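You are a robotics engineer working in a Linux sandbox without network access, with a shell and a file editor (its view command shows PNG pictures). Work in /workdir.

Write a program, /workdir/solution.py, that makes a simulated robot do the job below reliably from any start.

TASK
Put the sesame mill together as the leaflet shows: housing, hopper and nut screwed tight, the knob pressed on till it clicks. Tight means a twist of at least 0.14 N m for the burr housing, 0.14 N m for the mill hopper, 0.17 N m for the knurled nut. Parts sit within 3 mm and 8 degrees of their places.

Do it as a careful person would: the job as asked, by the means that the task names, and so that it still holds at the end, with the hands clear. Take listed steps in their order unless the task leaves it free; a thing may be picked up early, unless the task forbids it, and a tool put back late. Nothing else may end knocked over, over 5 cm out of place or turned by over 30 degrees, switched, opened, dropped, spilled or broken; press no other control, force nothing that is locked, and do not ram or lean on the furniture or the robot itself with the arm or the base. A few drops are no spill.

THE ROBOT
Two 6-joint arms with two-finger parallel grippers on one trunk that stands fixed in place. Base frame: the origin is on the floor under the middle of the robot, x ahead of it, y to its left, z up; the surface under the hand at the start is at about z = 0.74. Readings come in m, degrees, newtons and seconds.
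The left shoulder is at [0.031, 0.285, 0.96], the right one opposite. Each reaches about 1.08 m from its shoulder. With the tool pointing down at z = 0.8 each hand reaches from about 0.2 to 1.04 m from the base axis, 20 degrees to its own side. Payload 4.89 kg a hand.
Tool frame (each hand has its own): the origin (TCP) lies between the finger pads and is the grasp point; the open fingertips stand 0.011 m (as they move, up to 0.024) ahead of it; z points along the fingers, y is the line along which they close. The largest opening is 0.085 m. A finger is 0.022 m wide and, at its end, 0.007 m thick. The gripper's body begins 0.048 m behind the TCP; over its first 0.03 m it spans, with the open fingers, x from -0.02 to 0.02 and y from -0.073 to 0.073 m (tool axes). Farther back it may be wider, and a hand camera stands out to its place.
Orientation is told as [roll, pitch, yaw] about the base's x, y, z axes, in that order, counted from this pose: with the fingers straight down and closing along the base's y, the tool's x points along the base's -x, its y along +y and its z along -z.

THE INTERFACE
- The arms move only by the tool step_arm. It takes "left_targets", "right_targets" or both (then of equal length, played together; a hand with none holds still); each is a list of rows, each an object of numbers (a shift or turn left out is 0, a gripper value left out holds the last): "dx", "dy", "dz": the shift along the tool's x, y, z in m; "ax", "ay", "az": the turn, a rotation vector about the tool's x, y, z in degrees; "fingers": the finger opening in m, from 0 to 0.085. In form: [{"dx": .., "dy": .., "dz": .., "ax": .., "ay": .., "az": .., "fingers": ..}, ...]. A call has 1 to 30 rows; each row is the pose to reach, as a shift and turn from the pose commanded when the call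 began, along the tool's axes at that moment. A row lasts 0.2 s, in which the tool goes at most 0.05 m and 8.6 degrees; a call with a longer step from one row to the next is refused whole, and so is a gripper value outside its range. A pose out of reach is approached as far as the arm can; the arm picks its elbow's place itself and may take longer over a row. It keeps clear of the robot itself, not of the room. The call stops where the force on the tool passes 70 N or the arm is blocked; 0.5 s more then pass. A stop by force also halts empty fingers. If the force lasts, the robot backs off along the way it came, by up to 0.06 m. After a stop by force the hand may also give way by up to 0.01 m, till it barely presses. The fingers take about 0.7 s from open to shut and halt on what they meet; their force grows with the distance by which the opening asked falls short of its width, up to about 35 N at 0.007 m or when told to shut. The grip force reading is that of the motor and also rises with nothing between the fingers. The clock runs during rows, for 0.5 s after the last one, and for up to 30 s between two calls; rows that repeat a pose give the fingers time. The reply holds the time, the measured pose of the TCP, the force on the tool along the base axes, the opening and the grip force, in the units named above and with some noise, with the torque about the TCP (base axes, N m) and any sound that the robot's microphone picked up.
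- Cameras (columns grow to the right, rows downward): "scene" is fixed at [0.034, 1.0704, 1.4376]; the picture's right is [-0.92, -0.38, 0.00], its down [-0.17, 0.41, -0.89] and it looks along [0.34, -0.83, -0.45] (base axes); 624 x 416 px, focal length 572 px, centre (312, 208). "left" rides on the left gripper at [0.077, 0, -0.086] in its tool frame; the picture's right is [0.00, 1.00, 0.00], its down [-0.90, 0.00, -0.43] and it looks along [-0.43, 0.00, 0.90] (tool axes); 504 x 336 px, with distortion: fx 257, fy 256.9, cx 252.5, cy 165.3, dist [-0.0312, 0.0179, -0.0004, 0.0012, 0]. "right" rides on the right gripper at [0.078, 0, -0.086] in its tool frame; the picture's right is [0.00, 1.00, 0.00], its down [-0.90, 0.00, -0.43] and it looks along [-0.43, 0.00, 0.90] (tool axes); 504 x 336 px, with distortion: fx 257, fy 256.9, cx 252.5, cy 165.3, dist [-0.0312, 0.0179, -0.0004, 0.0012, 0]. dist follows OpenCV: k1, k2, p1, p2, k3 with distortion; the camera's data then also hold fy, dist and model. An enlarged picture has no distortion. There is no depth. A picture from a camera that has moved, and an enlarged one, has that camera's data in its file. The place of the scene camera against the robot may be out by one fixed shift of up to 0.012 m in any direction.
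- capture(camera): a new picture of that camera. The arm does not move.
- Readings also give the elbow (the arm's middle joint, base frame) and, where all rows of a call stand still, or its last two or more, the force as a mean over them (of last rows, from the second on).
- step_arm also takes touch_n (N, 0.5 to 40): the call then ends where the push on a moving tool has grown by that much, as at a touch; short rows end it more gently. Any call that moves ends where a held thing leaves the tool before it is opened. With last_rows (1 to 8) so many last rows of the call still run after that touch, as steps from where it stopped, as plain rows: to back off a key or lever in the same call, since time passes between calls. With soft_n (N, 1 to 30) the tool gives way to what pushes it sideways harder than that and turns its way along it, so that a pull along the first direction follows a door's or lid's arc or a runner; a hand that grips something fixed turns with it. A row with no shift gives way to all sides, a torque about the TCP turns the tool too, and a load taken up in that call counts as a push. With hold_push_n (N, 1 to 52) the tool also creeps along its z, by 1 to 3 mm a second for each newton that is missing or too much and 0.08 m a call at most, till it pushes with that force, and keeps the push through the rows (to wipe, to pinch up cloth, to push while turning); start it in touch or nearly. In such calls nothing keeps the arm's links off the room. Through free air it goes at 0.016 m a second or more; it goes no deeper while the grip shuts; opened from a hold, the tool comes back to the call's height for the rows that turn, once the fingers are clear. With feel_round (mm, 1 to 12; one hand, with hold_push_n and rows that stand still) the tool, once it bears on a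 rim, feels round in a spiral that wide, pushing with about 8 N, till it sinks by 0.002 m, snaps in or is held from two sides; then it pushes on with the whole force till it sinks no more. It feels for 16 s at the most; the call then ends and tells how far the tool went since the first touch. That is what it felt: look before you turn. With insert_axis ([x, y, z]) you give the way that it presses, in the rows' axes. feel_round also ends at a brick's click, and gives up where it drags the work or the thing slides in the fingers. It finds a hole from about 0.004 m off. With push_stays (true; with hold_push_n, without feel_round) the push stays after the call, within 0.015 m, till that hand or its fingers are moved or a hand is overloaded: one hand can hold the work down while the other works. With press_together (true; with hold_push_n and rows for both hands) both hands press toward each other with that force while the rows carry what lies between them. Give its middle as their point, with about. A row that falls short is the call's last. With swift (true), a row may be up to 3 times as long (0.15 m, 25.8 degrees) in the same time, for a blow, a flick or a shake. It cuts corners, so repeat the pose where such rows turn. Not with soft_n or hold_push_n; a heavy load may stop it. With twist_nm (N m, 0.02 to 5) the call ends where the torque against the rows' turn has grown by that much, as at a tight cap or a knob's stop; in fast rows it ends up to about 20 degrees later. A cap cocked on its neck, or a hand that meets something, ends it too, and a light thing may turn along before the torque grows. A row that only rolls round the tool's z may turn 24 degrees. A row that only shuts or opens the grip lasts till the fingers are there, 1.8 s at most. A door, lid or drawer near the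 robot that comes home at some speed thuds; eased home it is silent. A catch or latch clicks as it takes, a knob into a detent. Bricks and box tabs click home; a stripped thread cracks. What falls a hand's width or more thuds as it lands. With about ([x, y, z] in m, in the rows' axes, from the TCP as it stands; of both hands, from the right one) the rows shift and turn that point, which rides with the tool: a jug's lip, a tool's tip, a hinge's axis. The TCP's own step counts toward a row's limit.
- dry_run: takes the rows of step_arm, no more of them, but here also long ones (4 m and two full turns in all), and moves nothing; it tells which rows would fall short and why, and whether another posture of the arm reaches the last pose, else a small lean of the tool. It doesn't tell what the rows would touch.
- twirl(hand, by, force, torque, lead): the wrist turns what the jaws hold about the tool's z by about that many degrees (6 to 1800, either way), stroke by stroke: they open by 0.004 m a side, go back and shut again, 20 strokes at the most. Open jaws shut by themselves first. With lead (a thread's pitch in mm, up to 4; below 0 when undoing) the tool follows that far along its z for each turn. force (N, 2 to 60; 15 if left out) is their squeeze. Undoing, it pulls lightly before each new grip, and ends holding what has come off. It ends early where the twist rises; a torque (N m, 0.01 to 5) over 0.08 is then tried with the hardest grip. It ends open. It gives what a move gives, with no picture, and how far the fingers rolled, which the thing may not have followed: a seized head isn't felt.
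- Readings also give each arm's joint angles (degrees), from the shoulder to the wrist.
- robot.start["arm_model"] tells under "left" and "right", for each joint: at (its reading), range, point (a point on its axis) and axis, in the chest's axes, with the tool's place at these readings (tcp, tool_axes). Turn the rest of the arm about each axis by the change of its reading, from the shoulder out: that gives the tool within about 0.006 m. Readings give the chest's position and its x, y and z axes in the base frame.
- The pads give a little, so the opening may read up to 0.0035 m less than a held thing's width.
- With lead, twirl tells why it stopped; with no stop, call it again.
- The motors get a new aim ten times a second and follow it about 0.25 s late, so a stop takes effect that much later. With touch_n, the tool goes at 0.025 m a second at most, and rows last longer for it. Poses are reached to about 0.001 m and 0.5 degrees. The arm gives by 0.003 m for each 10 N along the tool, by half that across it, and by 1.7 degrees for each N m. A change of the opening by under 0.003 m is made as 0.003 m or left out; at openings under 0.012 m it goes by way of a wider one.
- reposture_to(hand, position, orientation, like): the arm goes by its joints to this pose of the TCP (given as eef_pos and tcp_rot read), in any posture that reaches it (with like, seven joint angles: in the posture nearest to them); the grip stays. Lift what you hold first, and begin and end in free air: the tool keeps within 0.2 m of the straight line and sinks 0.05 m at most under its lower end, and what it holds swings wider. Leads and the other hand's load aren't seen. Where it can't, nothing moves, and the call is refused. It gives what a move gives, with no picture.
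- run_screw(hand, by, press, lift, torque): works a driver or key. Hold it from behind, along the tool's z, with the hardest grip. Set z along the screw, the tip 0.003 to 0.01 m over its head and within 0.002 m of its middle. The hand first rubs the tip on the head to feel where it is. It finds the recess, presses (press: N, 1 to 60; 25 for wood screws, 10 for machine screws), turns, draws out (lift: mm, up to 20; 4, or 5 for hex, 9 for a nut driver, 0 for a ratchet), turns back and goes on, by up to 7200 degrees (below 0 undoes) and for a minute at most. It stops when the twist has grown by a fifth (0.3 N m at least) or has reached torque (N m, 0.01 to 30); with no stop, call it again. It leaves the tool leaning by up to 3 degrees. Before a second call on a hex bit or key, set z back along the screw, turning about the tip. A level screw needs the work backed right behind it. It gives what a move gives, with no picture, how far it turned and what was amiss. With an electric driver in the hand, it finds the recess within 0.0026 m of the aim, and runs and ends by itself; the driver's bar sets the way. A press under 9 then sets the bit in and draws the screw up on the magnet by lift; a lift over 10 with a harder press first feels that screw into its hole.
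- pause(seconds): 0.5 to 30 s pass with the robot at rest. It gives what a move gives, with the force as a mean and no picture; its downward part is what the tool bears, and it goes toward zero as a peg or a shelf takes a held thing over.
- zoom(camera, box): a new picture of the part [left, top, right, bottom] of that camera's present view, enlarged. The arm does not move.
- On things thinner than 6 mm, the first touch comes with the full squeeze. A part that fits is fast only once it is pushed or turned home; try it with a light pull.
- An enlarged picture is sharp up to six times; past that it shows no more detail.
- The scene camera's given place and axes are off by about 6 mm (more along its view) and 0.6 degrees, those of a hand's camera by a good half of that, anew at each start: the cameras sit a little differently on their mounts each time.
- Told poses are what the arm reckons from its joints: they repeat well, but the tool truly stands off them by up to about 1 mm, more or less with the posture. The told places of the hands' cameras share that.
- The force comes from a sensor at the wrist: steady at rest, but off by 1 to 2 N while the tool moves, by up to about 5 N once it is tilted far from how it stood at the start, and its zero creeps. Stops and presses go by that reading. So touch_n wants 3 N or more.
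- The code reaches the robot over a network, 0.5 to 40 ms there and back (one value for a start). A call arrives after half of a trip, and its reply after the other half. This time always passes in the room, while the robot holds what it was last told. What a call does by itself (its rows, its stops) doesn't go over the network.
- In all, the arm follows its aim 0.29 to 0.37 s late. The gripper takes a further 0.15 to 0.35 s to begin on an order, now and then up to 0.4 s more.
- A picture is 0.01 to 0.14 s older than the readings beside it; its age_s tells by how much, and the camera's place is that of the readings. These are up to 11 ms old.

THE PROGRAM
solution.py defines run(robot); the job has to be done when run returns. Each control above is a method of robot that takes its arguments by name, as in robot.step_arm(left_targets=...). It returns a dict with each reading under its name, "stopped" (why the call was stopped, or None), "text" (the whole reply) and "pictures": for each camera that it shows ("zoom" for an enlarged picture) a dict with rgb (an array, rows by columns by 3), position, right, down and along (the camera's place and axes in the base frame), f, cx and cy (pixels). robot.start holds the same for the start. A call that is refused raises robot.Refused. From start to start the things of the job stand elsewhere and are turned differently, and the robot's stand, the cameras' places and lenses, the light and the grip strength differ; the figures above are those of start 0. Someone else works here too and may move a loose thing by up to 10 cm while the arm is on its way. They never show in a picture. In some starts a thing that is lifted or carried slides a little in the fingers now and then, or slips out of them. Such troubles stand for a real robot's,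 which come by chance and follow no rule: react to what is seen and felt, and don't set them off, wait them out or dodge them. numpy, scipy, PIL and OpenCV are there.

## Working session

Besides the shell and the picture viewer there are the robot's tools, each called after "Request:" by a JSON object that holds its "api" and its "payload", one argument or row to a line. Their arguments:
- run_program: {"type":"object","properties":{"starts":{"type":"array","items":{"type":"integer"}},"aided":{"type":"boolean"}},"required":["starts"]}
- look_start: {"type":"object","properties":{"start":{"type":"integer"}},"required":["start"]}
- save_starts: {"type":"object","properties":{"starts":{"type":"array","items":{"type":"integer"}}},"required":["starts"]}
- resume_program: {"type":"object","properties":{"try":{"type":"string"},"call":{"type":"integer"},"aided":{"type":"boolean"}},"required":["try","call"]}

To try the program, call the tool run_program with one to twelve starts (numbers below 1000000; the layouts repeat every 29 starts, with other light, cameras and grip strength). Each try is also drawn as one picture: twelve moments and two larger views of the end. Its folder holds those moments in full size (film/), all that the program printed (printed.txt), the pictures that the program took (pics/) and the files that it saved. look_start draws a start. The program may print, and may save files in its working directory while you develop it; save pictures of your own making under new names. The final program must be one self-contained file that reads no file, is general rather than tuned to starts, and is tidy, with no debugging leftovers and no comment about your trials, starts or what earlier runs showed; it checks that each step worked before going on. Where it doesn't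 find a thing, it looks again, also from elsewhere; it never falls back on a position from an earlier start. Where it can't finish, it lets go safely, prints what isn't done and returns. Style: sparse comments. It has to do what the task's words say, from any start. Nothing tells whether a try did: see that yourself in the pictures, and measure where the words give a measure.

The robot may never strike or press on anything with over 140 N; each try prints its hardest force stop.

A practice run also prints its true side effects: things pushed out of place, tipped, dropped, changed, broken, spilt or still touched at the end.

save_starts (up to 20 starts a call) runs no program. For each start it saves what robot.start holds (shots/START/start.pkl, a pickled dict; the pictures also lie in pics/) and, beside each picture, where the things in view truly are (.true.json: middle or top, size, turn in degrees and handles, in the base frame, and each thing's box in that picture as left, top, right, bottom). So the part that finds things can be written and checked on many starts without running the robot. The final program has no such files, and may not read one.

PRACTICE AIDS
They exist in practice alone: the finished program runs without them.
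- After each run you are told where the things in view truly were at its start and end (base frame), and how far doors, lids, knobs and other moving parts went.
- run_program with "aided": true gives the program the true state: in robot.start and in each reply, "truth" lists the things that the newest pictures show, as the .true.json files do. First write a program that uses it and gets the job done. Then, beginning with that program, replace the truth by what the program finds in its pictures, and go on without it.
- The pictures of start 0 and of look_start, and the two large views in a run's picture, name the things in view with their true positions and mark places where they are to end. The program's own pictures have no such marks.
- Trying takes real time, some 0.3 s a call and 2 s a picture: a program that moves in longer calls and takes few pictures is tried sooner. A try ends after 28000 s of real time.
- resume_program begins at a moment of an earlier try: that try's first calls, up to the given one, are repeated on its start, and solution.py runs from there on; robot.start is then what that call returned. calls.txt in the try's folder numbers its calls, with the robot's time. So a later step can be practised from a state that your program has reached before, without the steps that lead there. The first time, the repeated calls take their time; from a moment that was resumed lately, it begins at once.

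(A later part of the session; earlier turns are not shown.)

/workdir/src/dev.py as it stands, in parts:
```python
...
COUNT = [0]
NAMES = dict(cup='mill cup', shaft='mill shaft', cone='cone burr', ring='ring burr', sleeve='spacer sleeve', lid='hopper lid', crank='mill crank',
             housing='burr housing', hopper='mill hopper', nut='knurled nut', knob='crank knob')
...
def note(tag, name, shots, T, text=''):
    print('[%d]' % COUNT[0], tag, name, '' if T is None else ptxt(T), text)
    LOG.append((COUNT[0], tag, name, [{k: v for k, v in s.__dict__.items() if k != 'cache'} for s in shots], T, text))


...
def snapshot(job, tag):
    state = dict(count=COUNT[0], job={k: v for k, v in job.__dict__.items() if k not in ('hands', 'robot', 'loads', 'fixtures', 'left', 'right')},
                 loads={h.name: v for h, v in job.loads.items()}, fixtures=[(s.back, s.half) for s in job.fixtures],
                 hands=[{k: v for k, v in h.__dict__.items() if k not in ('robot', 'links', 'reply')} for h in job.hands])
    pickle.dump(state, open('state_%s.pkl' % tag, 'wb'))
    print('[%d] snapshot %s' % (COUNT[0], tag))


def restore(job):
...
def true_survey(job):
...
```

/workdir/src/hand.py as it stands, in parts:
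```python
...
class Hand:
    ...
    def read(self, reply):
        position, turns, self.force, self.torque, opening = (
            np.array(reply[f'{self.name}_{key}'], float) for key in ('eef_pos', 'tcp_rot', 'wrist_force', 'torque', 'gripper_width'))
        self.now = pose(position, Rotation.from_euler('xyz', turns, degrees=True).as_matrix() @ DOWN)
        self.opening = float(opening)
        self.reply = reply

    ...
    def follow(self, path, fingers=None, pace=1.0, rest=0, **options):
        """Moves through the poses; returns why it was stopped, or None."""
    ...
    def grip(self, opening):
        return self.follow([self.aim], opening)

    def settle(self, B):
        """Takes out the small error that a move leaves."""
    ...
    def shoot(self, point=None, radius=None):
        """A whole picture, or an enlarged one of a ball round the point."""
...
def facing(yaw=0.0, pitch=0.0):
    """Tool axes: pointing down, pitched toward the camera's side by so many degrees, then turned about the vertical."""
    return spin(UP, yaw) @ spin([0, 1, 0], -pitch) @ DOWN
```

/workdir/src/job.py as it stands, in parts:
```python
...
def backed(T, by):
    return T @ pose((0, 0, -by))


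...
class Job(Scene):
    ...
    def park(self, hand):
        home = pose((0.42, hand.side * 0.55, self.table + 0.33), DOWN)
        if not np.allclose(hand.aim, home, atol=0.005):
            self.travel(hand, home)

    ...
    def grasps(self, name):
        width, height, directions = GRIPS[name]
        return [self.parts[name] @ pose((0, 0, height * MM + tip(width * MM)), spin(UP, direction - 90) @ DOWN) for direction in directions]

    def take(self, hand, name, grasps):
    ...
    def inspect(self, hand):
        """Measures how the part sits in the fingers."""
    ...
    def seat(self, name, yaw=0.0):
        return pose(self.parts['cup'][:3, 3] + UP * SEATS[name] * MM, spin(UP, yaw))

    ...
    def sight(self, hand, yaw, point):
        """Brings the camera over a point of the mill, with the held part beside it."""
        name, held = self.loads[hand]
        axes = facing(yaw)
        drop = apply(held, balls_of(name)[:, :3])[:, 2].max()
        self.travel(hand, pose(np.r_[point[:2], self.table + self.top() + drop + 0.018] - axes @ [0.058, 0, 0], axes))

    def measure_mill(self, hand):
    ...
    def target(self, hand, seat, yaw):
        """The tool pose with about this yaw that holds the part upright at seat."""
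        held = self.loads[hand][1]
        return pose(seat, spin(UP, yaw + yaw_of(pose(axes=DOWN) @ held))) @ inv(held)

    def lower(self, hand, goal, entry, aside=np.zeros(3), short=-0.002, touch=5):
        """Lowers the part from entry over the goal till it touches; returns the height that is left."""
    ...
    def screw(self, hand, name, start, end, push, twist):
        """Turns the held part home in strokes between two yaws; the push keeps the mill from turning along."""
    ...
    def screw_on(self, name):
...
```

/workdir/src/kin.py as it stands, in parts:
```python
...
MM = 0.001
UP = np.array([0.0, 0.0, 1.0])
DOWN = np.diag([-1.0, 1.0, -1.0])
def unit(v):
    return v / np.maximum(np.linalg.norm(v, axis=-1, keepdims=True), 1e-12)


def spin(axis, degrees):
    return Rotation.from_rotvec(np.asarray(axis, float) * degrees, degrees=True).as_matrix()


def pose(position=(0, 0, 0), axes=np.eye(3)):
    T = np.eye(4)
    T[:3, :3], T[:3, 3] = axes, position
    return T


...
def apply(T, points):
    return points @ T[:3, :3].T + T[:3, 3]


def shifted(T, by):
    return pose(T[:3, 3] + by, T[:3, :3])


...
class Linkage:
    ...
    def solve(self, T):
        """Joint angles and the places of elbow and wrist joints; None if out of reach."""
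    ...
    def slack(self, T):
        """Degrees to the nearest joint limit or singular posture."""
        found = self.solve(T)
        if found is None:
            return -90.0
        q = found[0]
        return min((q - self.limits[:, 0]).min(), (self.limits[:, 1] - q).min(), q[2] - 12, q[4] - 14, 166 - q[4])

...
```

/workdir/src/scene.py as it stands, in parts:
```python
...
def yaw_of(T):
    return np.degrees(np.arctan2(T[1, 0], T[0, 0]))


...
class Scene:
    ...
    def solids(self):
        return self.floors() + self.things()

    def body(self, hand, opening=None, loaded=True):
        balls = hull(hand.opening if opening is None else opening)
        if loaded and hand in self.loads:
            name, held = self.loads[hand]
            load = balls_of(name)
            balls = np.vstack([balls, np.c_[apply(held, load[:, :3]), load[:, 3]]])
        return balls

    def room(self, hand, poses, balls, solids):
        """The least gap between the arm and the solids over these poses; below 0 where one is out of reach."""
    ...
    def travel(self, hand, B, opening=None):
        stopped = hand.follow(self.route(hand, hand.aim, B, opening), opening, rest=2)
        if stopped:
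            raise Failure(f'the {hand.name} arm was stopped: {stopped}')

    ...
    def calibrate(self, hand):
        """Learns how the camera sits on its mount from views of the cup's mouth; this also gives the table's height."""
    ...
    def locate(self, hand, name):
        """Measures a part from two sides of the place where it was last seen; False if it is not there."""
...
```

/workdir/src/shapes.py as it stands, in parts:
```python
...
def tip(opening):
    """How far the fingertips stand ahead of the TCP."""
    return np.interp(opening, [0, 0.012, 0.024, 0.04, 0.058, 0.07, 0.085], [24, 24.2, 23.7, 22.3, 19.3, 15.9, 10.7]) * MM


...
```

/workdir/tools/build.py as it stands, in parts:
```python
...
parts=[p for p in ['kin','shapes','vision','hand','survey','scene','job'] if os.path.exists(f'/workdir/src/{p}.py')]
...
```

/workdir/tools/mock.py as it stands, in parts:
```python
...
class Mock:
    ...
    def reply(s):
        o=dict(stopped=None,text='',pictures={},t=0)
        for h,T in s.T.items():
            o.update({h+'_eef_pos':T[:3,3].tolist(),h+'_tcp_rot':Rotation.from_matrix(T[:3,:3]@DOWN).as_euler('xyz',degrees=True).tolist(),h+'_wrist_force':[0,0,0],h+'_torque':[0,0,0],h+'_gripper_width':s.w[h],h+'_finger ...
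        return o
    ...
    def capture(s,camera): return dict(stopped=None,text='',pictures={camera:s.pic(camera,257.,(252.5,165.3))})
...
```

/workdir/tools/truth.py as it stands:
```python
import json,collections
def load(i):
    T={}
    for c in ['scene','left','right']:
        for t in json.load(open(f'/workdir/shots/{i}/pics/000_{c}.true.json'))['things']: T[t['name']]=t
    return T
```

```bash
cd /workdir && cat > exp/e8.py <<'E'
def heard(R):
    return [l for l in R.reply['text'].split('\n') if 'heard' in l]


def main(robot):
    job = Job(robot)
    true_survey(job)
    L, R = job.hands

    def truth():
        t = {t['name']: t for t in robot.capture(camera='scene')['truth']}
        if NAMES['housing'] not in t or NAMES['cup'] not in t:
            t = {t['name']: t for t in robot.capture(camera='right')['truth']}
        return 'h%s c%s' % tuple(t.get(NAMES[k], {}).get('yaw') for k in ('housing', 'cup'))
    job.park(L)
    job.calibrate(R)
    job.locate(R, 'housing')
    job.take(R, 'housing', [shifted(G, UP * 0.004) for G in job.grasps('housing')])
    job.sight(R, 0, job.parts['cup'][:3, 3])
    job.measure_mill(R)
    job.inspect(R)
    job.lower(R, job.target(R, job.seat('housing')[:3, 3], 0), 0.008)
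    job.screw(R, 'housing', 110, -110, 18, 0.18)
    centre = apply(R.now @ job.loads[R][1], np.zeros(3))
    z = R.now[2, 3]
    R.grip(0.07)
    R.aim = R.now
    R.follow([pose((*centre[:2], z), facing(yaw_of(R.now @ pose(axes=DOWN))))])
    R.follow([pose((*centre[:2], z), facing(0)), pose((*centre[:2], z), facing(120))], rest=1)
    print(truth())
    job.parts.pop('cup')
    hold = backed(pose((*centre[:2], job.table + 0.0258), facing(120, -75)), tip(0.06) - 0.006)
    away = shifted(hold, -unit(hold[:3, 2] * [1, 1, 0]) * 0.07 + UP * 0.02)
    print('room', job.room(L, [hold, away], job.body(L, 0.075), job.solids()), L.links.slack(hold))
    job.travel(L, shifted(away, -unit(hold[:3, 2] * [1, 1, 0]) * 0.04 + UP * 0.02), 0.075)
    L.follow([away, shifted(hold, UP * 0.002)], touch_n=4)
    L.settle(hold)
    L.grip(0)
    print('[%d] holder' % COUNT[0], L.opening, L.force, L.torque)
    R.settle(pose((*centre[:2], z), facing(105)))
    R.grip(0)
    print('[%d] main' % COUNT[0], R.opening, R.force, R.torque, truth())
    total = 0
    for step, n in ((-2.5, 14), (2.5, 26)):
        for k in range(n):
            R.follow([R.aim @ pose(axes=spin(UP, step))], rest=1)
            total += step
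            print(total, R.torque[2], R.force[2], *heard(R), truth() if k % 4 == 3 else '', end=' | ')
        print('\n[%d]' % COUNT[0])
    for stroke in range(2):
        R.grip(0.07)
        R.aim = R.now
        R.settle(pose((*centre[:2], z), facing(150)))
        R.grip(0)
        for k in range(24):
            R.follow([R.aim @ pose(axes=spin(UP, 2.5))], rest=1)
            total += 2.5
            print(total, R.torque[2], R.force[2], *heard(R), truth() if k % 6 == 5 else '', end=' | ')
        print('\n[%d]' % COUNT[0])
E
python tools/build.py --exp exp/e8.py && python - <<'E'
import sys; sys.path.insert(0,'/workdir')
import pickle, solution as S, numpy as np
class R: start=pickle.load(open('/workdir/shots/18/start.pkl','rb'))
exec(open('/workdir/tools/truth.py').read())
R.start['truth']=list(load(18).values())
job=S.Job(R); S.true_survey(job); L,Rr=job.hands
c=job.parts.pop('cup')[:3,3]; job.parts.pop('housing')
for yaw in range(60,181,15):
    hold=S.backed(S.pose((*c[:2],0.7658),S.facing(yaw,-75)),S.tip(0.06)-0.006)
    away=S.shifted(hold,-S.unit(hold[:3,2]*[1,1,0])*0.07+S.UP*0.02)
    print(yaw,hold[:3,2].round(2),job.room(L,[hold,away],job.body(L,0.075),job.solids()),L.links.slack(hold), L.links.solve(hold)[0].round())
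E
```

```text
60 [-0.48 -0.84 -0.26] -0.00974718381274281 9.201067746018175 [12. 61. 71. 83. 23. 39.]
75 [-0.25 -0.93 -0.26] -1.0 1.4889890091561249 [ 11.  58.  90. 133.  15.  75.]
90 [-0.   -0.97 -0.26] -1.0 4.806888034281826 [ 11.  65.  95. 196.  19. 128.]
105 [ 0.25 -0.93 -0.26] -0.06458191375041204 18.06629764325094 [ 14.  68.  97. 225.  32. 155.]
120 [ 0.48 -0.84 -0.26] -0.0666550150072062 8.110545409411543 [ 18.  68. 101. 239.  50. 167.]
135 [ 0.68 -0.68 -0.26] -1.0 0.5718938545814467 [ 24.  68. 103. 244.  70. 174.]
150 [ 0.84 -0.48 -0.26] -1.0 -4.547963138888122 [  32.   68.  101.  244.   92. -180.]
165 [ 0.93 -0.25 -0.26] -1.0 1.5097768108158505 [  39.   69.   96.  239.  113. -173.]
180 [ 0.97 -0.   -0.26] -0.06191375938889149 9.194274304900006 [  44.   70.   89.  229.  132. -166.]
```

```bash
cd /workdir && cat > exp/e8.py <<'E'
def heard(R):
    return [l for l in R.reply['text'].split('\n') if 'heard' in l]


def main(robot):
    job = Job(robot)
    true_survey(job)
    L, R = job.hands

    def truth():
        t = {t['name']: t for t in robot.capture(camera='right')['truth']}
        return 'p%s h%s c%s' % tuple(t.get(NAMES[k], {}).get('yaw') for k in ('hopper', 'housing', 'cup'))
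    job.hand_for = lambda name: R
    job.park(L)
    job.calibrate(R)
    job.screw_on('housing')
    job.screw_on('hopper')
    centre = job.seat('hopper')[:3, 3]
    z = centre[2] + 0.030 + tip(0.058)
    job.travel(R, pose((*centre[:2], z + 0.04), facing(105)), 0.072)
    R.follow([pose((*centre[:2], z), facing(105))], rest=1)
    print(truth())
    hold = backed(pose((*centre[:2], job.table + 0.041), facing(-75, 52)), tip(0.06) - 0.004)
    back = -unit(hold[:3, 2] * [1, 1, 0])
    job.travel(L, shifted(hold, back * 0.12 + UP * 0.06), 0.075)
    print(L.follow([shifted(hold, back * 0.05 + UP * 0.005), hold], touch_n=4))
    L.settle(hold)
    L.grip(0)
    print('[%d] holder' % COUNT[0], L.opening, L.force, L.torque)
    R.settle(pose((*centre[:2], z), facing(105)))
    R.grip(0)
    print('[%d] main' % COUNT[0], R.opening, R.force, R.torque, truth())
    snapshot(job, 'held')
    total = 0
    for step, n in ((-2.5, 14), (2.5, 26)):
        for k in range(n):
            R.follow([R.aim @ pose(axes=spin(UP, step))], rest=1)
            total += step
            print(total, R.torque[2], R.force[2], *heard(R), truth() if k % 4 == 3 else '', end=' | ')
        print('\n[%d]' % COUNT[0])
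    for stroke in range(2):
        R.grip(0.07)
        R.aim = R.now
        R.settle(pose((*centre[:2], z), facing(135)))
        R.grip(0)
        for k in range(24):
            R.follow([R.aim @ pose(axes=spin(UP, 2.5))], rest=1)
            total += 2.5
            print(total, R.torque[2], R.force[2], *heard(R), truth() if k % 6 == 5 else '', end=' | ')
        print('\n[%d]' % COUNT[0])
E
python tools/build.py --exp exp/e8.py && python - <<'E'
import sys; sys.path.insert(0,'/workdir')
import pickle, solution as S, numpy as np
class R: start=pickle.load(open('/workdir/shots/18/start.pkl','rb'))
exec(open('/workdir/tools/truth.py').read())
R.start['truth']=list(load(18).values())
job=S.Job(R); S.true_survey(job); L,Rr=job.hands
c=job.parts.pop('cup')[:3,3]; job.parts.pop('housing')
for yaw in range(-120,1,15):
    hold=S.backed(S.pose((*c[:2],0.781),S.facing(yaw,52)),S.tip(0.06)-0.004)
    away=S.shifted(hold,-S.unit(hold[:3,2]*[1,1,0])*0.12+S.UP*0.06)
    print(yaw,hold[:3,2].round(2),job.room(L,[hold,away],job.body(L,0.075),job.solids()),L.links.slack(hold), L.links.solve(hold)[0].round())
print([Rr.links.slack(S.pose((*c[:2],0.85),S.facing(y))) for y in (70,105,135,140)])
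E
```

```text
-120 [-0.39 -0.68 -0.62] 0.022133387079190235 26.309912124237847 [  15.   52.   79.  113.   40. -113.]
-105 [-0.2  -0.76 -0.62] 0.022133387079190235 24.000281277871004 [ 15.  49.  91. 140.  38. -90.]
-90 [ 0.   -0.79 -0.62] -0.0013590327145403883 26.581481442525913 [ 15.  49.  99. 167.  41. -66.]
-75 [ 0.2  -0.76 -0.62] 0.022133387079190235 34.35778973930417 [ 18.  50. 104. 189.  48. -44.]
-60 [ 0.39 -0.68 -0.62] 0.022133387079190235 46.34443755460822 [ 21.  50. 107. 203.  60. -26.]
-45 [ 0.56 -0.56 -0.62] 0.022133387079190235 55.67644134938509 [ 26.  51. 108. 210.  75. -12.]
-30 [ 0.68 -0.39 -0.62] 0.022133387079190235 56.96692982200119 [ 32.  51. 107. 210.  91.   1.]
-15 [ 0.76 -0.2  -0.62] 0.022133387079190235 58.8334821928793 [ 37.  52. 104. 206. 107.  14.]
0 [ 0.79  0.   -0.62] 0.022133387079190235 44.56931511225224 [ 41.  53.  98. 195. 121.  29.]
[np.float64(70.67365670392164), np.float64(70.67365670392165), np.float64(59.61529255450908), np.float64(54.61529255450907)]
```

Request:
{"api": "run_program", "payload": {
  "starts": [18],
  "aided": true
}}

```text
start 18: the program ran to its end; ended at 61 s after 38 calls; force stops 0; side effects: sm housing is still touched; picture: runs/020_start18/film.png
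truly, at the start (base frame, m): mill cup middle [0.623, -0.077, 0.763], turned 54.0 degrees; mill shaft middle [0.64, 0.159, 0.803], turned -94.0 degrees; cone burr middle [0.607, 0.293, 0.762], turned -23.0 degrees; ring burr middle [0.748, 0.255, 0.752], turned 77.0 degrees; spacer sleeve middle [0.501, 0.447, 0.762], turned -14.0 degrees; hopper lid middle [0.498, -0.432, 0.757], turned 4.0 degrees; mill crank middle [0.664, -0.311, 0.768], turned -94.0 degrees; burr housing middle [0.462, 0.237, 0.764], turned 163.0 degrees; mill hopper middle [0.68, -0.442, 0.774], turned 82.0 degrees; knurled nut middle [0.571, -0.325, 0.757], turned -170.0 degrees; crank knob middle [0.676, -0.206, 0.752], turned -54.0 degrees; crank board middle [0.571, -0.343, 0.749], turned -94.0 degrees; burr board middle [0.556, 0.246, 0.752], turned -94.0 degrees; mill leaflet middle [0.855, -0.01, 0.873], turned -91.0 degrees
truly, at the end (base frame, m): mill cup middle [0.623, -0.077, 0.763], turned 54.0 degrees; mill shaft middle [0.64, 0.159, 0.803], turned -94.0 degrees; cone burr middle [0.607, 0.293, 0.762], turned -23.0 degrees; ring burr middle [0.748, 0.255, 0.752], turned 77.0 degrees; spacer sleeve middle [0.501, 0.447, 0.762], turned -14.0 degrees; hopper lid middle [0.498, -0.432, 0.757], turned 4.0 degrees; mill crank middle [0.664, -0.311, 0.768], turned -94.0 degrees; burr housing middle [0.623, -0.077, 0.798], turned 164.0 degrees; mill hopper middle [0.68, -0.442, 0.774], turned 82.0 degrees; knurled nut middle [0.571, -0.325, 0.757], turned -170.0 degrees; crank knob middle [0.676, -0.206, 0.752], turned -54.0 degrees; mill leaflet middle [0.855, -0.01, 0.873], turned -91.0 degrees; crank board middle [0.571, -0.343, 0.749], turned -94.0 degrees; burr board middle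 [0.556, 0.246, 0.752], turned -94.0 degrees
calibrate right 7 [ -1.59   0.43  -0.41   1.09   0.75  -1.9  622.92 -77.57 785.57] 0.221
[20] locate housing (462.2 236.1 748.5 t0.0>137 y-16.6) match 0.72 free (462.3 236.1 748.5 t0.2>143 y-0.0)
[29] gripped housing 0.0577 merit 20.2 (462.8 235.8 773.4 t0.5>-103 y-1.3)
[32] mill cup (622.9 -77.8 739.2 t0.0>111 y0.0) match 0.65
[33] held housing (682.3 -77.5 803.0 t0.6>124 y-15.1) match 0.71 (-0.6 0.1 -24.9 t0.5>79 y-15.3) -> (-0.5 -0.5 -25.2 t0.7>100 y-15.4)
[38] STOP stopped in row 2 (right hand): the force on the tool changed by as much as was asked; the commanded pose now lies on the row's line, as far along as the tool got
[38] lowered housing left 4.5 [-0.2  0.5  1. ]
Traceback (most recent call last):
  File "solution.py", line 1099, in run
    main(Proxy(robot))
    ~~~~^^^^^^^^^^^^^^
  File "solution.py", line 1125, in main
    job.screw_on('housing')
    ~~~~~~~~~~~~^^^^^^^^^^^
  File "solution.py", line 938, in screw_on
    snapshot(self, name + '_on')  # DEV
    ~~~~~~~~^^^^^^^^^^^^^^^^^^^^
  File "solution.py", line 1065, in snapshot
    pickle.dump(state, open('state_%s.pkl' % tag, 'wb'))
    ~~~~~~~~~~~^^^^^^^^^^^^^^^^^^^^^^^^^^^^^^^^^^^^^^^^^
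AttributeError: Can't get local object 'main.<locals>.<lambda>'
```

```bash
cd /workdir && sed -i 's/    job.hand_for = lambda name: R/    Job.hand_for = lambda self, name: R/' exp/e8.py && python tools/build.py --exp exp/e8.py
```

```text
(no output)
```

Request:
{"api": "run_program", "payload": {
  "starts": [18],
  "aided": true
}}

```text
start 18: the program ran to its end; ended at 339 s after 247 calls; force stops 0; side effects: sm cup is still touched; sm housing is still touched; sm hopper is still touched; picture: runs/021_start18/film.png
truly, at the start (base frame, m): mill cup middle [0.623, -0.077, 0.763], turned 54.0 degrees; mill shaft middle [0.64, 0.159, 0.803], turned -94.0 degrees; cone burr middle [0.607, 0.293, 0.762], turned -23.0 degrees; ring burr middle [0.748, 0.255, 0.752], turned 77.0 degrees; spacer sleeve middle [0.501, 0.447, 0.762], turned -14.0 degrees; hopper lid middle [0.498, -0.432, 0.757], turned 4.0 degrees; mill crank middle [0.664, -0.311, 0.768], turned -94.0 degrees; burr housing middle [0.462, 0.237, 0.764], turned 163.0 degrees; mill hopper middle [0.68, -0.442, 0.774], turned 82.0 degrees; knurled nut middle [0.571, -0.325, 0.757], turned -170.0 degrees; crank knob middle [0.676, -0.206, 0.752], turned -54.0 degrees; crank board middle [0.571, -0.343, 0.749], turned -94.0 degrees; burr board middle [0.556, 0.246, 0.752], turned -94.0 degrees; mill leaflet middle [0.855, -0.01, 0.873], turned -91.0 degrees
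truly, at the end (base frame, m): mill cup middle [0.63, -0.079, 0.763], turned -85.0 degrees; mill shaft middle [0.64, 0.159, 0.803], turned -94.0 degrees; cone burr middle [0.607, 0.293, 0.762], turned -23.0 degrees; ring burr middle [0.748, 0.255, 0.752], turned 77.0 degrees; spacer sleeve middle [0.501, 0.447, 0.762], turned -14.0 degrees; hopper lid middle [0.498, -0.432, 0.757], turned 4.0 degrees; mill crank middle [0.664, -0.311, 0.768], turned -94.0 degrees; burr housing middle [0.63, -0.079, 0.793], turned -154.0 degrees; mill hopper middle [0.63, -0.079, 0.825], turned 129.0 degrees; knurled nut middle [0.571, -0.325, 0.757], turned -170.0 degrees; crank knob middle [0.676, -0.206, 0.752], turned -54.0 degrees; mill leaflet middle [0.855, -0.01, 0.873], turned -91.0 degrees; crank board middle [0.571, -0.343, 0.749], turned -94.0 degrees; burr board middle [0.556, 0.246, 0.752], turned -94.0 degrees
se is now the measured one
[110] stroke 531 foot 0.2 [1.2 1.1 1.5] [-0.08  0.07 -0.06] 0.0581
   more [-3.1 -1.1 17.9] [-0.17  0.26  0.22] (630.6 -76.5 849.6 t0.2>-119 y-92.5)
   more [-3.3 -0.8 18.3] [-0.22  0.23  0.18] (630.7 -76.4 849.6 t0.2>-120 y-93.2)
   more [-3.4 -1.5 18.4] [-0.12  0.22  0.2 ] (630.7 -76.3 849.6 t0.2>-121 y-94.3)
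[117] check hopper (630.6 -75.9 800.3 t0.3>126 y155.5) match 0.71 up 0.9
p-92.0 h-20.0 c44.0
None
[127] holder 0.0581 [-1.4  0.1  2.8] [0.27 0.03 0.15]
[131] main 0.0577 [ 0.6  0.3 -0.2] [-0.05  0.09  0.02] p-93.0 h-20.0 c44.0
[132] snapshot held
-2.5 -0.25 0.2  | -5.0 -0.24 -0.1  | -7.5 -0.18 0.8  | -10.0 -0.18 1.3 p-83.0 h-20.0 c45.0 | -12.5 -0.15 0.6  | -15.0 -0.15 0.8  | -17.5 -0.09 0.1  | -20.0 -0.1 2.7 p-73.0 h-20.0 c44.0 | -22.5 -0.07 3.1  | -25.0 -0.05 3.6  | -27.5 -0.01 3.0  | -30.0 -0.03 3.3 p-63.0 h-20.0 c44.0 | -32.5 -0.03 3.4  | -35.0 -0.04 3.0  | 
[149]
-32.5 0.04 3.3  | -30.0 0.03 2.7  | -27.5 0.02 3.4  | -25.0 0.02 3.3 p-68.0 h-20.0 c44.0 | -22.5 0.05 3.5  | -20.0 0.06 2.6  | -17.5 0.09 2.8  | -15.0 0.11 1.0 p-77.0 h-20.0 c44.0 | -12.5 0.12 0.8  | -10.0 0.15 0.8  | -7.5 0.16 0.7  | -5.0 0.18 0.3 p-87.0 h-20.0 c44.0 | -2.5 0.22 0.3  | 0.0 0.27 0.6  | 2.5 0.24 0.9  | 5.0 0.24 1.1 p-97.0 h-20.0 c44.0 | 7.5 0.73 0.5  | 10.0 0.34 0.9  | 12.5 0.67 0.5  | 15.0 0.87 -0.6 p-106.0 h-29.0 c40.0 | 17.5 0.78 -0.4  | 20.0 0.71 0.4  | 22.5 0.75 0.7  | 25.0 0.74 0.9 p-116.0 h-39.0 c29.0 | 27.5 0.8 0.9  | 30.0 0.65 0.8  | 
[181]
32.5 0.68 0.4  | 35.0 0.84 0.6  | 37.5 0.8 0.8  | 40.0 0.8 0.9  | 42.5 0.7 0.3  | 45.0 0.66 0.5 p-134.0 h-56.0 c12.0 | 47.5 0.81 0.1  | 50.0 0.86 0.0  | 52.5 0.62 0.9  | 55.0 0.64 0.1  | 57.5 0.72 0.6  | 60.0 0.74 0.4 p-147.0 h-70.0 c-2.0 | 62.5 0.82 0.4  | 65.0 0.92 1.0  | 67.5 0.66 0.1  | 70.0 0.64 0.5  | 72.5 0.95 0.6  | 75.0 1.05 0.8 p-160.0 h-82.0 c-14.0 | 77.5 0.84 0.2  | 80.0 0.86 0.9  | 82.5 0.76 0.2  | 85.0 0.71 0.5  | 87.5 0.81 1.0  | 90.0 0.85 0.4 p-174.0 h-97.0 c-29.0 | 
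[214]
92.5 0.76 1.1  | 95.0 0.61 1.0  | 97.5 0.78 0.8  | 100.0 0.77 3.2  | 102.5 0.76 3.1  | 105.0 0.77 3.1 p174.0 h-109.0 c-41.0 | 107.5 0.82 3.3  | 110.0 0.67 0.2  | 112.5 0.92 0.0  | 115.0 0.84 0.5  | 117.5 0.61 0.1  | 120.0 0.64 0.5 p158.0 h-124.0 c-56.0 | 122.5 0.77 0.7  | 125.0 0.86 0.4  | 127.5 0.74 -0.2  | 130.0 0.75 0.2  | 132.5 0.69 0.4  | 135.0 0.64 2.0 p144.0 h-139.0 c-71.0 | 137.5 0.93 1.1  | 140.0 0.68 0.1  | 142.5 0.5 0.9  | 145.0 0.75 0.1  | 147.5 0.93 0.6  | 150.0 0.86 0.5 p129.0 h-154.0 c-85.0 | 
[247]
```

```bash
cd /workdir
ls runs; for r in 016 017 018; do echo == $r; cat runs/${r}_start18/printed.txt | cut -c1-420 | tail -60; done
```

```text
003_start0
004_start0
005_start0
006_start0
007_start18
008_start0
008_start1
008_start10
008_start11
008_start2
008_start3
008_start4
008_start5
008_start6
008_start7
008_start8
008_start9
009_start18
010_start18
011_start18
012_start18
013_start18
014_start18
015_start18
016_start18
017_start18
018_start18
019_start18
020_start18
021_start18
== 016
[322] holder (624.4 -9.8 872.5 t51.9>91 y-89.0) F [-1.7  0.6  2.9] T [ 0.26 -0.1   0.19] w 15.9
16 0.02 [-0.8 -0.2  1.3] | 32 0.02 [-0.4  0.8  0.6] | 48 0.04 [ 0.  -0.7  0.8] | 64 0.01 [ 0.4 -0.6  0.4] | 80 0.02 [ 0.4 -0.1  0.3] | 96 0.02 [-0.1  0.  -0.5] | 112 0.02 [-0.3 -0.3  0. ] | 128 0.01 [-1.  -2.4  1.2] | 144 0.03 [-0.7 -1.9  0.5] | 160 0.03 [-1.2 -1.1  0.4] | 
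176 0.01 [-0.6 -0.1  0.3] | 192 0.01 [-0.7 -2.3  0.4] | 208 0.0 [-1.1 -1.3 -0.4] | 224 0.0 [-1.3 -1.7  0.7] | 240 0.0 [-1.  -1.9  0.4] | 256 0.02 [-2.  -1.4 -0.2] | 272 0.01 [-1.3 -1.1  0.2] | 288 0.03 [-1.8 -0.4  0.6] | 304 0.03 [-1.8 -0.4  0.6] | 320 0.02 [-2.6  1.5 -0.3] | 
336 0.03 [-2.   0.3  0.3] | 352 0.03 [-0.7 -1.2  0.2] | 368 0.05 [-3.  -1.   0.4] | 384 0.05 [-2.4 -0.6  0.3] | 400 0.05 [-2.3 -0.5  0.7] | 416 0.05 [-2.3  0.9  0.8] | 432 0.06 [-1.9  1.7  0.9] | 448 0.07 [-2.1  0.7  0.6] | 463 0.1 [-2.3  1.6  0.6] | 480 0.09 [-3.2  1.6  1. ] | 
[366] STOP stopped in row 3 (right hand): the torque grew by the amount asked; the commanded pose is now the measured one
482 0.0 [0.9 0.2 0.1] | 
step 1
156.6 0.01 | 155.6 0.0 | 154.6 0.0 | 153.7 0.03 | 152.8 0.07 | 152.0 0.08 | 150.8 0.09 | 150.0 0.09 | 148.9 0.08 | 148.0 0.07 | 146.9 0.07 | 146.0 0.07 | 145.0 0.11 | 143.7 0.08 | 
step -1.5
145.1 -0.03 | 146.7 -0.04 | 148.1 -0.06 | 149.5 -0.06 | 150.9 -0.07 | 152.3 -0.07 | 153.9 -0.1 | 155.4 -0.08 | 157.0 -0.1 | 158.4 -0.09 | 159.9 -0.07 | 161.5 -0.09 | 162.9 -0.06 | 164.3 -0.09 | 165.9 -0.07 | 167.4 -0.08 | 168.7 -0.1 | 170.3 -0.1 | 171.9 -0.06 | 173.4 -0.08 | 175.0 -0.09 | 176.4 -0.09 | 177.8 -0.06 | 179.5 -0.07 | -179.1 -0.09 | -177.6 -0.08 | -176.2 -0.08 | -174.6 -0.08 | -173.2 -0.08 | -171.5 -0.09 
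step 1.5
-172.7 0.02 | -174.2 0.01 | -175.6 0.04 | -177.0 0.09 | -178.8 0.07 | 179.8 0.07 | 178.4 0.08 | 176.9 0.07 | 175.5 0.08 | 173.7 0.08 | 172.4 0.07 | 170.8 0.08 | 169.4 0.09 | 168.0 0.08 | 166.2 0.09 | 164.8 0.08 | 163.4 0.06 | 162.1 0.07 | 160.3 0.09 | 159.0 0.09 | 157.6 0.1 | 155.9 0.08 | 154.5 0.07 | 152.8 0.08 | 151.4 0.08 | 150.0 0.06 | 148.4 0.08 | 147.0 0.07 | 145.3 0.09 | 143.9 0.08 | 142.6 0.08 | 140.9 0.09 | 
[463] side tight  
[463] snapshot tight
== 017
[467] holder (626.9 -7.5 871.4 t51.8>87 y-92.9) F [-1.9  0.6  2.5] T [ 0.19 -0.13  0.2 ] w 15.9
12 0.13 | 24 0.13 | 36 0.15 | 48 0.13 | 60 0.15 | 71 0.37 | [-4.5 -0.2  0.5] [-1.9  0.6  2.5]
step 2
86.2 0.15 | 84.3 0.12 | 82.3 0.16 | 80.5 0.16 | 78.2 0.16 | 76.3 0.09 | 74.6 0.38 | 72.6 0.34 | 70.4 0.26 | 68.4 0.26 | 66.2 0.24 | 64.3 0.21 | 62.2 0.12 | 60.4 0.16 | 58.5 0.22 | 56.4 0.25 | 54.3 0.26 | 52.5 0.31 | 50.6 0.27 | 48.5 0.3 | 
step -2
50.1 0.1 | 51.7 0.0 | 53.8 -0.02 | 55.7 -0.09 | 57.4 -0.23 | 59.5 -0.24 | 61.6 -0.26 | 63.5 -0.3 | 65.5 -0.33 | 67.4 -0.34 | 69.3 -0.39 | 71.2 -0.36 | 73.2 -0.36 | 75.1 -0.3 | 77.5 -0.28 | 79.5 -0.25 | 81.7 -0.18 | 83.5 -0.18 | 85.7 -0.21 | 87.3 -0.25 | 
[525] side tight  
[525] snapshot tight
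== 018
[467] holder (627.2 -7.8 871.6 t51.7>87 y-93.1) F [-2.   1.   2.5] T [ 0.16 -0.14  0.21] w 15.9
step 3
109 0.12 0.0237 n27 c84 | 106 0.13 0.0237 n24 c84 | 103 0.13 0.0237 n21 c84 | 100 0.14 0.0237 n18 c84 | 97 0.25 0.0237 n16 c84 | 94 0.31 0.0237 n15 c83 | 92 0.34 0.0237 n14 c83 | 89 0.37 0.0237 n14 c83 | 85 0.13 0.0237 n11 c85 | 82 0.13 0.0237 n8 c84 | 79 0.15 0.0237 n5 c85 | 76 0.1 0.0237 n2 c85 | 73 0.33 0.0237 n0 c83 | 70 0.3 0.0241 n-1 c84 | 67 0.27 0.0241 n0 c84 | 64 0.2 0.0241 n0 c84 | 61 0.17 0.0237 n0 c85 | 5
step -4
8 -0.02 0.0237 n1 c85 | 12 -0.14 0.0237 n4 c87 | 15 -0.22 0.0237 n6 c88 | 19 -0.29 0.0237 n7 c89 | 24 -0.12 0.0237 n12 c88 | 28 -0.06 0.0237 n16 c88 | 32 -0.12 0.0237 n20 c88 | 36 -0.12 0.0237 n23 c88 | 40 -0.11 0.0237 n27 c88 | 44 -0.13 0.0237 n32 c88 | 48 -0.1 0.0237 n36 c88 | 51 -0.29 0.0237 n38 c89 | 
```

```bash
cd /workdir && cat exp/e6.py; head -c 2500 runs/021_start18/printed.txt; ls runs/013_start18 runs/014_start18
```

```text
def show(hand, tag=''):
    print('[%d]' % COUNT[0], tag, ptxt(hand.now @ pose(axes=DOWN)), 'F', hand.force, 'T', hand.torque, 'w %.1f' % (hand.opening * 1000))


def tail(hand):
    print('   ', [l for l in hand.reply['text'].split('\n') if not l.startswith(('left', 'right', 't:', 'chest'))])


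def side(job, hand, tag, yaw=0):
    p = job.seat('crank')[:3, 3] + [0, 0.02, 0.005]
    job.travel(hand, hand.viewpoint(p, facing(yaw, 55), 0.2, 0), 0.085)
    note('side', tag, [hand.shoot(p, 0.04), hand.shoot(p - [0, 0.02, 0], 0.02)], None)


def heard(R):
    return [l for l in R.reply['text'].split('\n') if 'heard' in l]


def main(robot):
    job = Job(robot)
    restore(job)
    L, R = job.hands
    job.park(R)
    job.parts['crank'] = pose([0.6232, -0.076, 0.864], spin(UP, 87))
    direction = yaw_of(job.parts['crank'])
    hold = backed(pose(apply(job.parts['crank'], np.array([0.057, 0, 0.0])), facing(direction - 180, 52)), 0.014)
    job.travel(L, backed(hold, 0.05), 0.04)
    L.follow([hold], touch_n=4)
    L.grip(0.016)
    show(L, 'holder')
    job.parts['nut'] = pose([0.6232, -0.0755, job.seat('nut')[2, 3]])
    G = job.parts['nut'] @ pose((0, 0, 0.004 + tip(0.024)), facing(160))
    job.travel(R, backed(G, 0.03), 0.04)
    R.follow([G], touch_n=4)
    total = 0
    def truth():
        t = {t['name']: t for t in robot.capture(camera='left')['truth']}
        return ' '.join('%s%.0f' % (k[0], t[NAMES[k]]['yaw']) for k in ('nut', 'shaft', 'crank') if NAMES[k] in t)
    R.grip(0)
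    R.follow([R.aim @ pose(axes=spin(UP, 48))], pace=0.2, rest=1)
    for step, n in ((3, 36), (-4, 12)):
        print('step', step)
        for k in range(n):
            R.follow([R.aim @ pose(axes=spin(UP, step))], rest=1)
            print('%.0f' % yaw_of(R.now @ pose(axes=DOWN)), R.torque[2], R.opening, truth(), *heard(R), end=' | ')
        print()
calibrate right 7 [ -2.13   0.23  -0.49   0.35   3.42  -2.17 622.91 -77.55 785.41] 0.254
[20] locate housing (462.1 236.1 748.5 t0.0>-156 y-16.7) match 0.72 free (462.2 236.1 748.5 t0.2>-152 y89.9)
[29] gripped housing 0.0581 merit 20.2 (462.1 236.3 774.0 t0.2>-119 y-2.2)
[32] mill cup (622.9 -78.0 739.3 t0.0>24 y-0.0) match 0.68
[33] held housing (679.6 -79.6 803.4 t0.8>167 y-14.5) match 0.70 (0.0 -0.3 -25.5 t0.2>64 y-14.6) -> (0.3 -0.6 -25.6 t0.3>141 y-14.4)
[37] STOP stopped in row 2 (right hand): the force on the tool changed by as much as was asked; the commanded pose now lies on the row's line, as far along as the tool got
[37] lowered housing left 4.7 [0.2 0.3 1.3]
[37] snapshot housing_on
[39] stroke 110 foot 3.4 [-5.7  0.4 16.8] [-0.21  0.14  0.06] 0.0581
[49] stroke 330 foot 1.2 [ 6.2  6.9 17.5] [-0.16 -0.12  0.03] 0.0581
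[59] STOP stopped in row 28 (right hand): the torque grew by the amount asked; the commanded pose is now the measured one
[59] stroke 543 foot -0.8 [ 0.4 -0.8  1.8] [ 0.05 -0.05 -0.08] 0.0577
   more [-4.2 -2.6 19.1] [0.   0.14 0.21] (623.5 -77.9 803.3 t0.3>-85 y-103.0)
   more [-3.5 -2.  16.6] [-0.07  0.14  0.23] (623.5 -77.8 803.3 t0.3>-86 y-104.1)
   more [-4.  -2.  19.1] [-0.12  0.16  0.25] (623.5 -77.8 803.3 t0.3>-105 y-105.2)
[66] check housing (622.9 -77.9 777.5 t0.4>-12 y144.6) match 0.11 up 0.1
[70] locate hopper (679.5 -442.1 748.8 t0.0>-113 y0.0) match 0.71 free (679.5 -442.0 748.8 t0.2>-106 y-0.0)
[79] gripped hopper 0.0581 merit 20.2 (679.6 -441.9 797.9 t0.2>0 y0.0)
[82] mill housing (629.9 -76.1 777.4 t0.0>-129 y159.3) match 0.69
[83] held hopper (681.3 -78.0 824.7 t0.2>-126 y0.0) match 0.64 (0.0 -0.2 -49.1 t0.2>-179 y0.0) -> (0.1 -0.5 -49.4 t0.3>-150 y0.0)
[88] STOP stopped in row 2 (right hand): the force on the tool changed by as much as was asked; the commanded pose now lies on the row's line, as far along as the tool got
[88] lowered hopper left 5.3 [0.2 0.4 1. ]
[88] snapshot hopper_on
[90] stroke 110 foot 4.0 [-2.3  0.6 15. ] [-0.13  0.21  0.04] 0.0581
[100] stroke 329 foot 2.2 [-4.3 -2.4 17.7] [-0.06  0.23  0.03] 0.0581
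[110] STOP stopped in row 27 (right hand): the torque grew by the amount asked; the commanded pose is now the measured one
[110] stroke 531 foot 0.2 [1.2 1.1 1.5] [-0.08  0.07 -0.06] 0.0581
   more [-3.1 -1.1 17.9] [-0.17  0.26  0.22] (630.6 -76.5 849.6 t0.2>-119 y-92.5)
   more [-3.3 -0.8 18.3] [-0.22  0.23  0.18] (630.7 -76.4 849.6 t0.2>-120 y-93.2)
   more [-3.4 -1.5 18.4] [-0.12  0.22  0runs/013_start18:
calls.txt
film
film.png
log.pkl
pics
printed.txt
solution.py
state_cal.pkl
state_cone.pkl
state_crank.pkl
state_hopper.pkl
state_hopper_on.pkl
state_housing.pkl
state_housing_on.pkl
state_knob.pkl
state_knob_on.pkl
state_lid.pkl
state_nut.pkl
state_nut_held.pkl
state_nut_on.pkl
state_ring.pkl
state_shaft.pkl
state_sleeve.pkl

runs/014_start18:
calls.txt
film
film.png
log.pkl
pics
printed.txt
solution.py
state_crank.pkl
state_knob.pkl
state_knob_on.pkl
state_nut.pkl
state_nut_held.pkl
state_nut_on.pkl
state_nut_tight.pkl
```

```bash
cd /workdir && cat runs/018_start18/printed.txt; grep -n "twirl\|lowered nut\|holder" runs/014_start18/printed.txt runs/015_start18/printed.txt runs/013_start18/printed.txt | cut -c1-600; cat runs/015_start18/printed.txt | cut -c1-700
```

```text
[467] holder (627.2 -7.8 871.6 t51.7>87 y-93.1) F [-2.   1.   2.5] T [ 0.16 -0.14  0.21] w 15.9
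step 3
109 0.12 0.0237 n27 c84 | 106 0.13 0.0237 n24 c84 | 103 0.13 0.0237 n21 c84 | 100 0.14 0.0237 n18 c84 | 97 0.25 0.0237 n16 c84 | 94 0.31 0.0237 n15 c83 | 92 0.34 0.0237 n14 c83 | 89 0.37 0.0237 n14 c83 | 85 0.13 0.0237 n11 c85 | 82 0.13 0.0237 n8 c84 | 79 0.15 0.0237 n5 c85 | 76 0.1 0.0237 n2 c85 | 73 0.33 0.0237 n0 c83 | 70 0.3 0.0241 n-1 c84 | 67 0.27 0.0241 n0 c84 | 64 0.2 0.0241 n0 c84 | 61 0.17 0.0237 n0 c85 | 58 0.21 0.0237 n0 c84 | 55 0.26 0.0237 n0 c84 | 52 0.3 0.0237 n0 c84 | 50 0.31 0.0241 n0 c84 | 46 0.28 0.0241 n0 c84 | 43 0.25 0.0241 n0 c84 | 40 0.2 0.0241 n0 c84 | 37 0.23 0.0237 n0 c84 | 34 0.26 0.0237 n-1 c84 | 32 0.31 0.0237 n-1 c83 | 29 0.35 0.0237 n-2 c83 | 25 0.32 0.0241 n-2 c83 | 22 0.26 0.0241 n-2 c83 | 19 0.21 0.0241 n-2 c83 | 16 0.21 0.0241 n-2 c83 | 14 0.13 0.0237 n-2 c83 | 10 0.19 0.0237 n-2 c82 | 8 0.23 0.0237 n-2 c82 | 5 0.28 0.0237 n-3 c81 | 
step -4
8 -0.02 0.0237 n1 c85 | 12 -0.14 0.0237 n4 c87 | 15 -0.22 0.0237 n6 c88 | 19 -0.29 0.0237 n7 c89 | 24 -0.12 0.0237 n12 c88 | 28 -0.06 0.0237 n16 c88 | 32 -0.12 0.0237 n20 c88 | 36 -0.12 0.0237 n23 c88 | 40 -0.11 0.0237 n27 c88 | 44 -0.13 0.0237 n32 c88 | 48 -0.1 0.0237 n36 c88 | 51 -0.29 0.0237 n38 c89 | 
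runs/014_start18/printed.txt:15:[307] lowered nut left 4.7 [0.3 0.6 1.1]
runs/014_start18/printed.txt:17:holder 0.0126 [0.4 0.5 3.1]
runs/014_start18/printed.txt:19:[311] twirl (624.4 -76.2 906.9 t0.7>124 y-90.0) [-0.2  1.  -0.1] [-0.15 -0.05  0.  ] 0.0359 ['fingers rolled: 900.0', 'strokes: 6']
runs/014_start18/printed.txt:20:[312] twirl (622.9 -75.7 904.8 t0.9>111 y-89.3) [0.1 0.2 1.1] [0.01 0.02 0.01] 0.0366 ['fingers rolled: 900.0', 'strokes: 6']
runs/014_start18/printed.txt:22:[313] twirl (623.2 -74.6 905.1 t0.9>122 y38.0) [-0.2  0.2  0.5] [-0.01 -0.06 -0.02] 0.0359 ['fingers rolled: 98.0', 'strokes: 3', 'stopped: the twist at the wrist rose to the torque asked for']
runs/015_start18/printed.txt:2:[326] holder (624.7 -10.2 873.2 t51.9>90 y-89.7) F [-2.4  0.2  3. ] T [ 0.16 -0.14  0.22] w 11.8
runs/013_start18/printed.txt:91:[309] lowered nut left 4.7 [0.1 1.1 1.3]
runs/013_start18/printed.txt:93:holder 0.0 [-1.8  0.6  2.5]
[322] side nut  
[326] holder (624.7 -10.2 873.2 t51.9>90 y-89.7) F [-2.4  0.2  3. ] T [ 0.16 -0.14  0.22] w 11.8
-1.5 91.5 0.0 [-2.4  0.2] 0.0241 []
-1.5 93.0 0.0 [-2.4  0.2] 0.0241 []
-1.5 94.6 0.0 [-2.4  0.2] 0.0241 []
-1.5 96.2 -0.01 [-2.4  0.2] 0.0241 []
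-1.5 97.7 -0.03 [-2.4  0.2] 0.0241 []
-1.5 99.0 -0.01 [-2.4  0.2] 0.0241 []
-1.5 100.5 0.01 [-2.4  0.2] 0.0241 []
-1.5 102.0 0.0 [-2.4  0.2] 0.0241 []
-1.5 103.5 0.01 [-2.4  0.2] 0.0241 []
-1.5 105.0 -0.01 [-2.4  0.2] 0.0241 []
1.5 103.5 0.01 [-2.4  0.2] 0.0241 []
1.5 102.0 -0.01 [-2.4  0.2] 0.0241 []
1.5 100.5 0.01 [-2.4  0.2] 0.0241 []
1.5 99.1 0.03 [-2.4  0.2] 0.0241 []
1.5 97.6 0.0 [-2.4  0.2] 0.0241 []
1.5 96.1 -0.01 [-2.4  0.2] 0.0241 []
1.5 94.5 0.0 [-2.4  0.2] 0.0241 []
1.5 92.9 0.02 [-2.4  0.2] 0.0241 []
1.5 91.6 0.0 [-2.4  0.2] 0.0241 []
1.5 90.1 0.0 [-2.4  0.2] 0.0241 []
2 88.0 -0.02 [-2.4  0.2] 0.0241 []
2 86.0 0.01 [-2.4  0.2] 0.0241 []
2 84.0 0.02 [-2.4  0.2] 0.0241 []
2 82.0 0.01 [-2.4  0.2] 0.0241 []
2 80.3 0.01 [-2.4  0.2] 0.0241 []
2 78.3 0.02 [-2.4  0.2] 0.0241 []
2 76.2 0.0 [-2.4  0.2] 0.0241 []
2 74.3 0.02 [-2.4  0.2] 0.0241 []
2 72.3 -0.01 [-2.4  0.2] 0.0241 []
2 70.0 0.01 [-2.4  0.2] 0.0241 []
2 68.1 0.01 [-2.4  0.2] 0.0241 []
2 66.0 0.01 [-2.4  0.2] 0.0241 []
2 64.0 0.0 [-2.4  0.2] 0.0241 []
2 62.2 0.01 [-2.4  0.2] 0.0241 []
```

```bash
cd /workdir && grep -n "snapshot" runs/014_start18/printed.txt; sed -n '300,312p' runs/014_start18/calls.txt | cut -c1-200; cat > exp/e9.py <<'E'
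def heard(R):
    return [l for l in R.reply['text'].split('\n') if 'heard' in l]


def main(robot):
    job = Job(robot)
    restore(job)
    L, R = job.hands
    direction = yaw_of(job.parts['crank'])
    hold = backed(pose(apply(job.parts['crank'], np.array([0.057, 0, 0.0])), facing(direction - 180, 52)), 0.014)
    job.travel(L, backed(hold, 0.05), 0.04)
    L.follow([hold], touch_n=4)
    L.grip(0.016)
    centre = (R.now @ job.loads[R][1])[:3, 3]
    print('centre', centre, 'dir', direction)

    def truth(tag=None):
        shot = L.shoot(centre + UP * -0.006, 0.016)
        if tag:
            note('side', tag, [shot], None)
        t = {t['name']: t for t in robot.capture(camera='left')['truth']}
        return ' '.join('%s%.0f/%.0f/%s' % (k[0], t[NAMES[k]]['yaw'], t[NAMES[k]]['centre'][2] * 1000, t[NAMES[k]]['tilt']) for k in ('nut', 'shaft', 'crank') if NAMES[k] in t)
    print(truth('0'))
    total = 0
    done = False
    z0 = R.now[2, 3]
    for stroke in range(20):
        y0 = yaw_of(R.now @ pose(axes=DOWN))
        sweep = (y0 - 0 + 20) % 360 - 20
        if total < 1600:
            R.follow([R.aim @ pose((0, 0, sweep / 360 * MM), spin(UP, sweep))], rest=1)
            total += sweep
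            print('%.0f' % total, R.torque[2], R.force[2], '%.1f' % (R.now[2, 3] * 1000), truth('%.0f' % total))
        else:
            for k in range(int(round(sweep / 10))):
                R.follow([R.aim @ pose((0, 0, 10 / 360 * MM), spin(UP, 10))], pace=0.2, rest=1)
                total += 10
                print('%.0f' % total, R.torque[2], *heard(R), end=' | ')
                done = done or R.torque[2] > 0.3
            print(truth('%.0f' % total))
            if done:
                break
        R.grip(0.034)
        R.aim = R.now
        here = pose((*centre[:2], z0 - total / 360 * MM), facing(0))
        R.follow([here])
        R.follow([here @ pose(axes=spin(UP, -80)), here @ pose(axes=spin(UP, -160))], rest=1)
        R.grip(0)
        snapshot(job, 's%d' % stroke)
E
python tools/build.py --exp exp/e9.py --state runs/014_start18/state_nut_on.pkl
```

```text
8:[286] snapshot crank
16:[307] snapshot nut_on
18:[310] snapshot nut_held
23:[313] snapshot nut_tight
25:[319] snapshot nut
36:[360] snapshot knob_on
44:[370] snapshot knob
300 480.1 s step_arm
301 484.7 s step_arm
302 484.7 s zoom
303 484.8 s zoom
304 484.8 s zoom
305 487.4 s step_arm
306 488.4 s step_arm
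307 489.9 s step_arm
308 495.0 s step_arm
309 497.7 s step_arm
310 499.0 s step_arm
311 553.2 s twirl
312 617.0 s twirl
```

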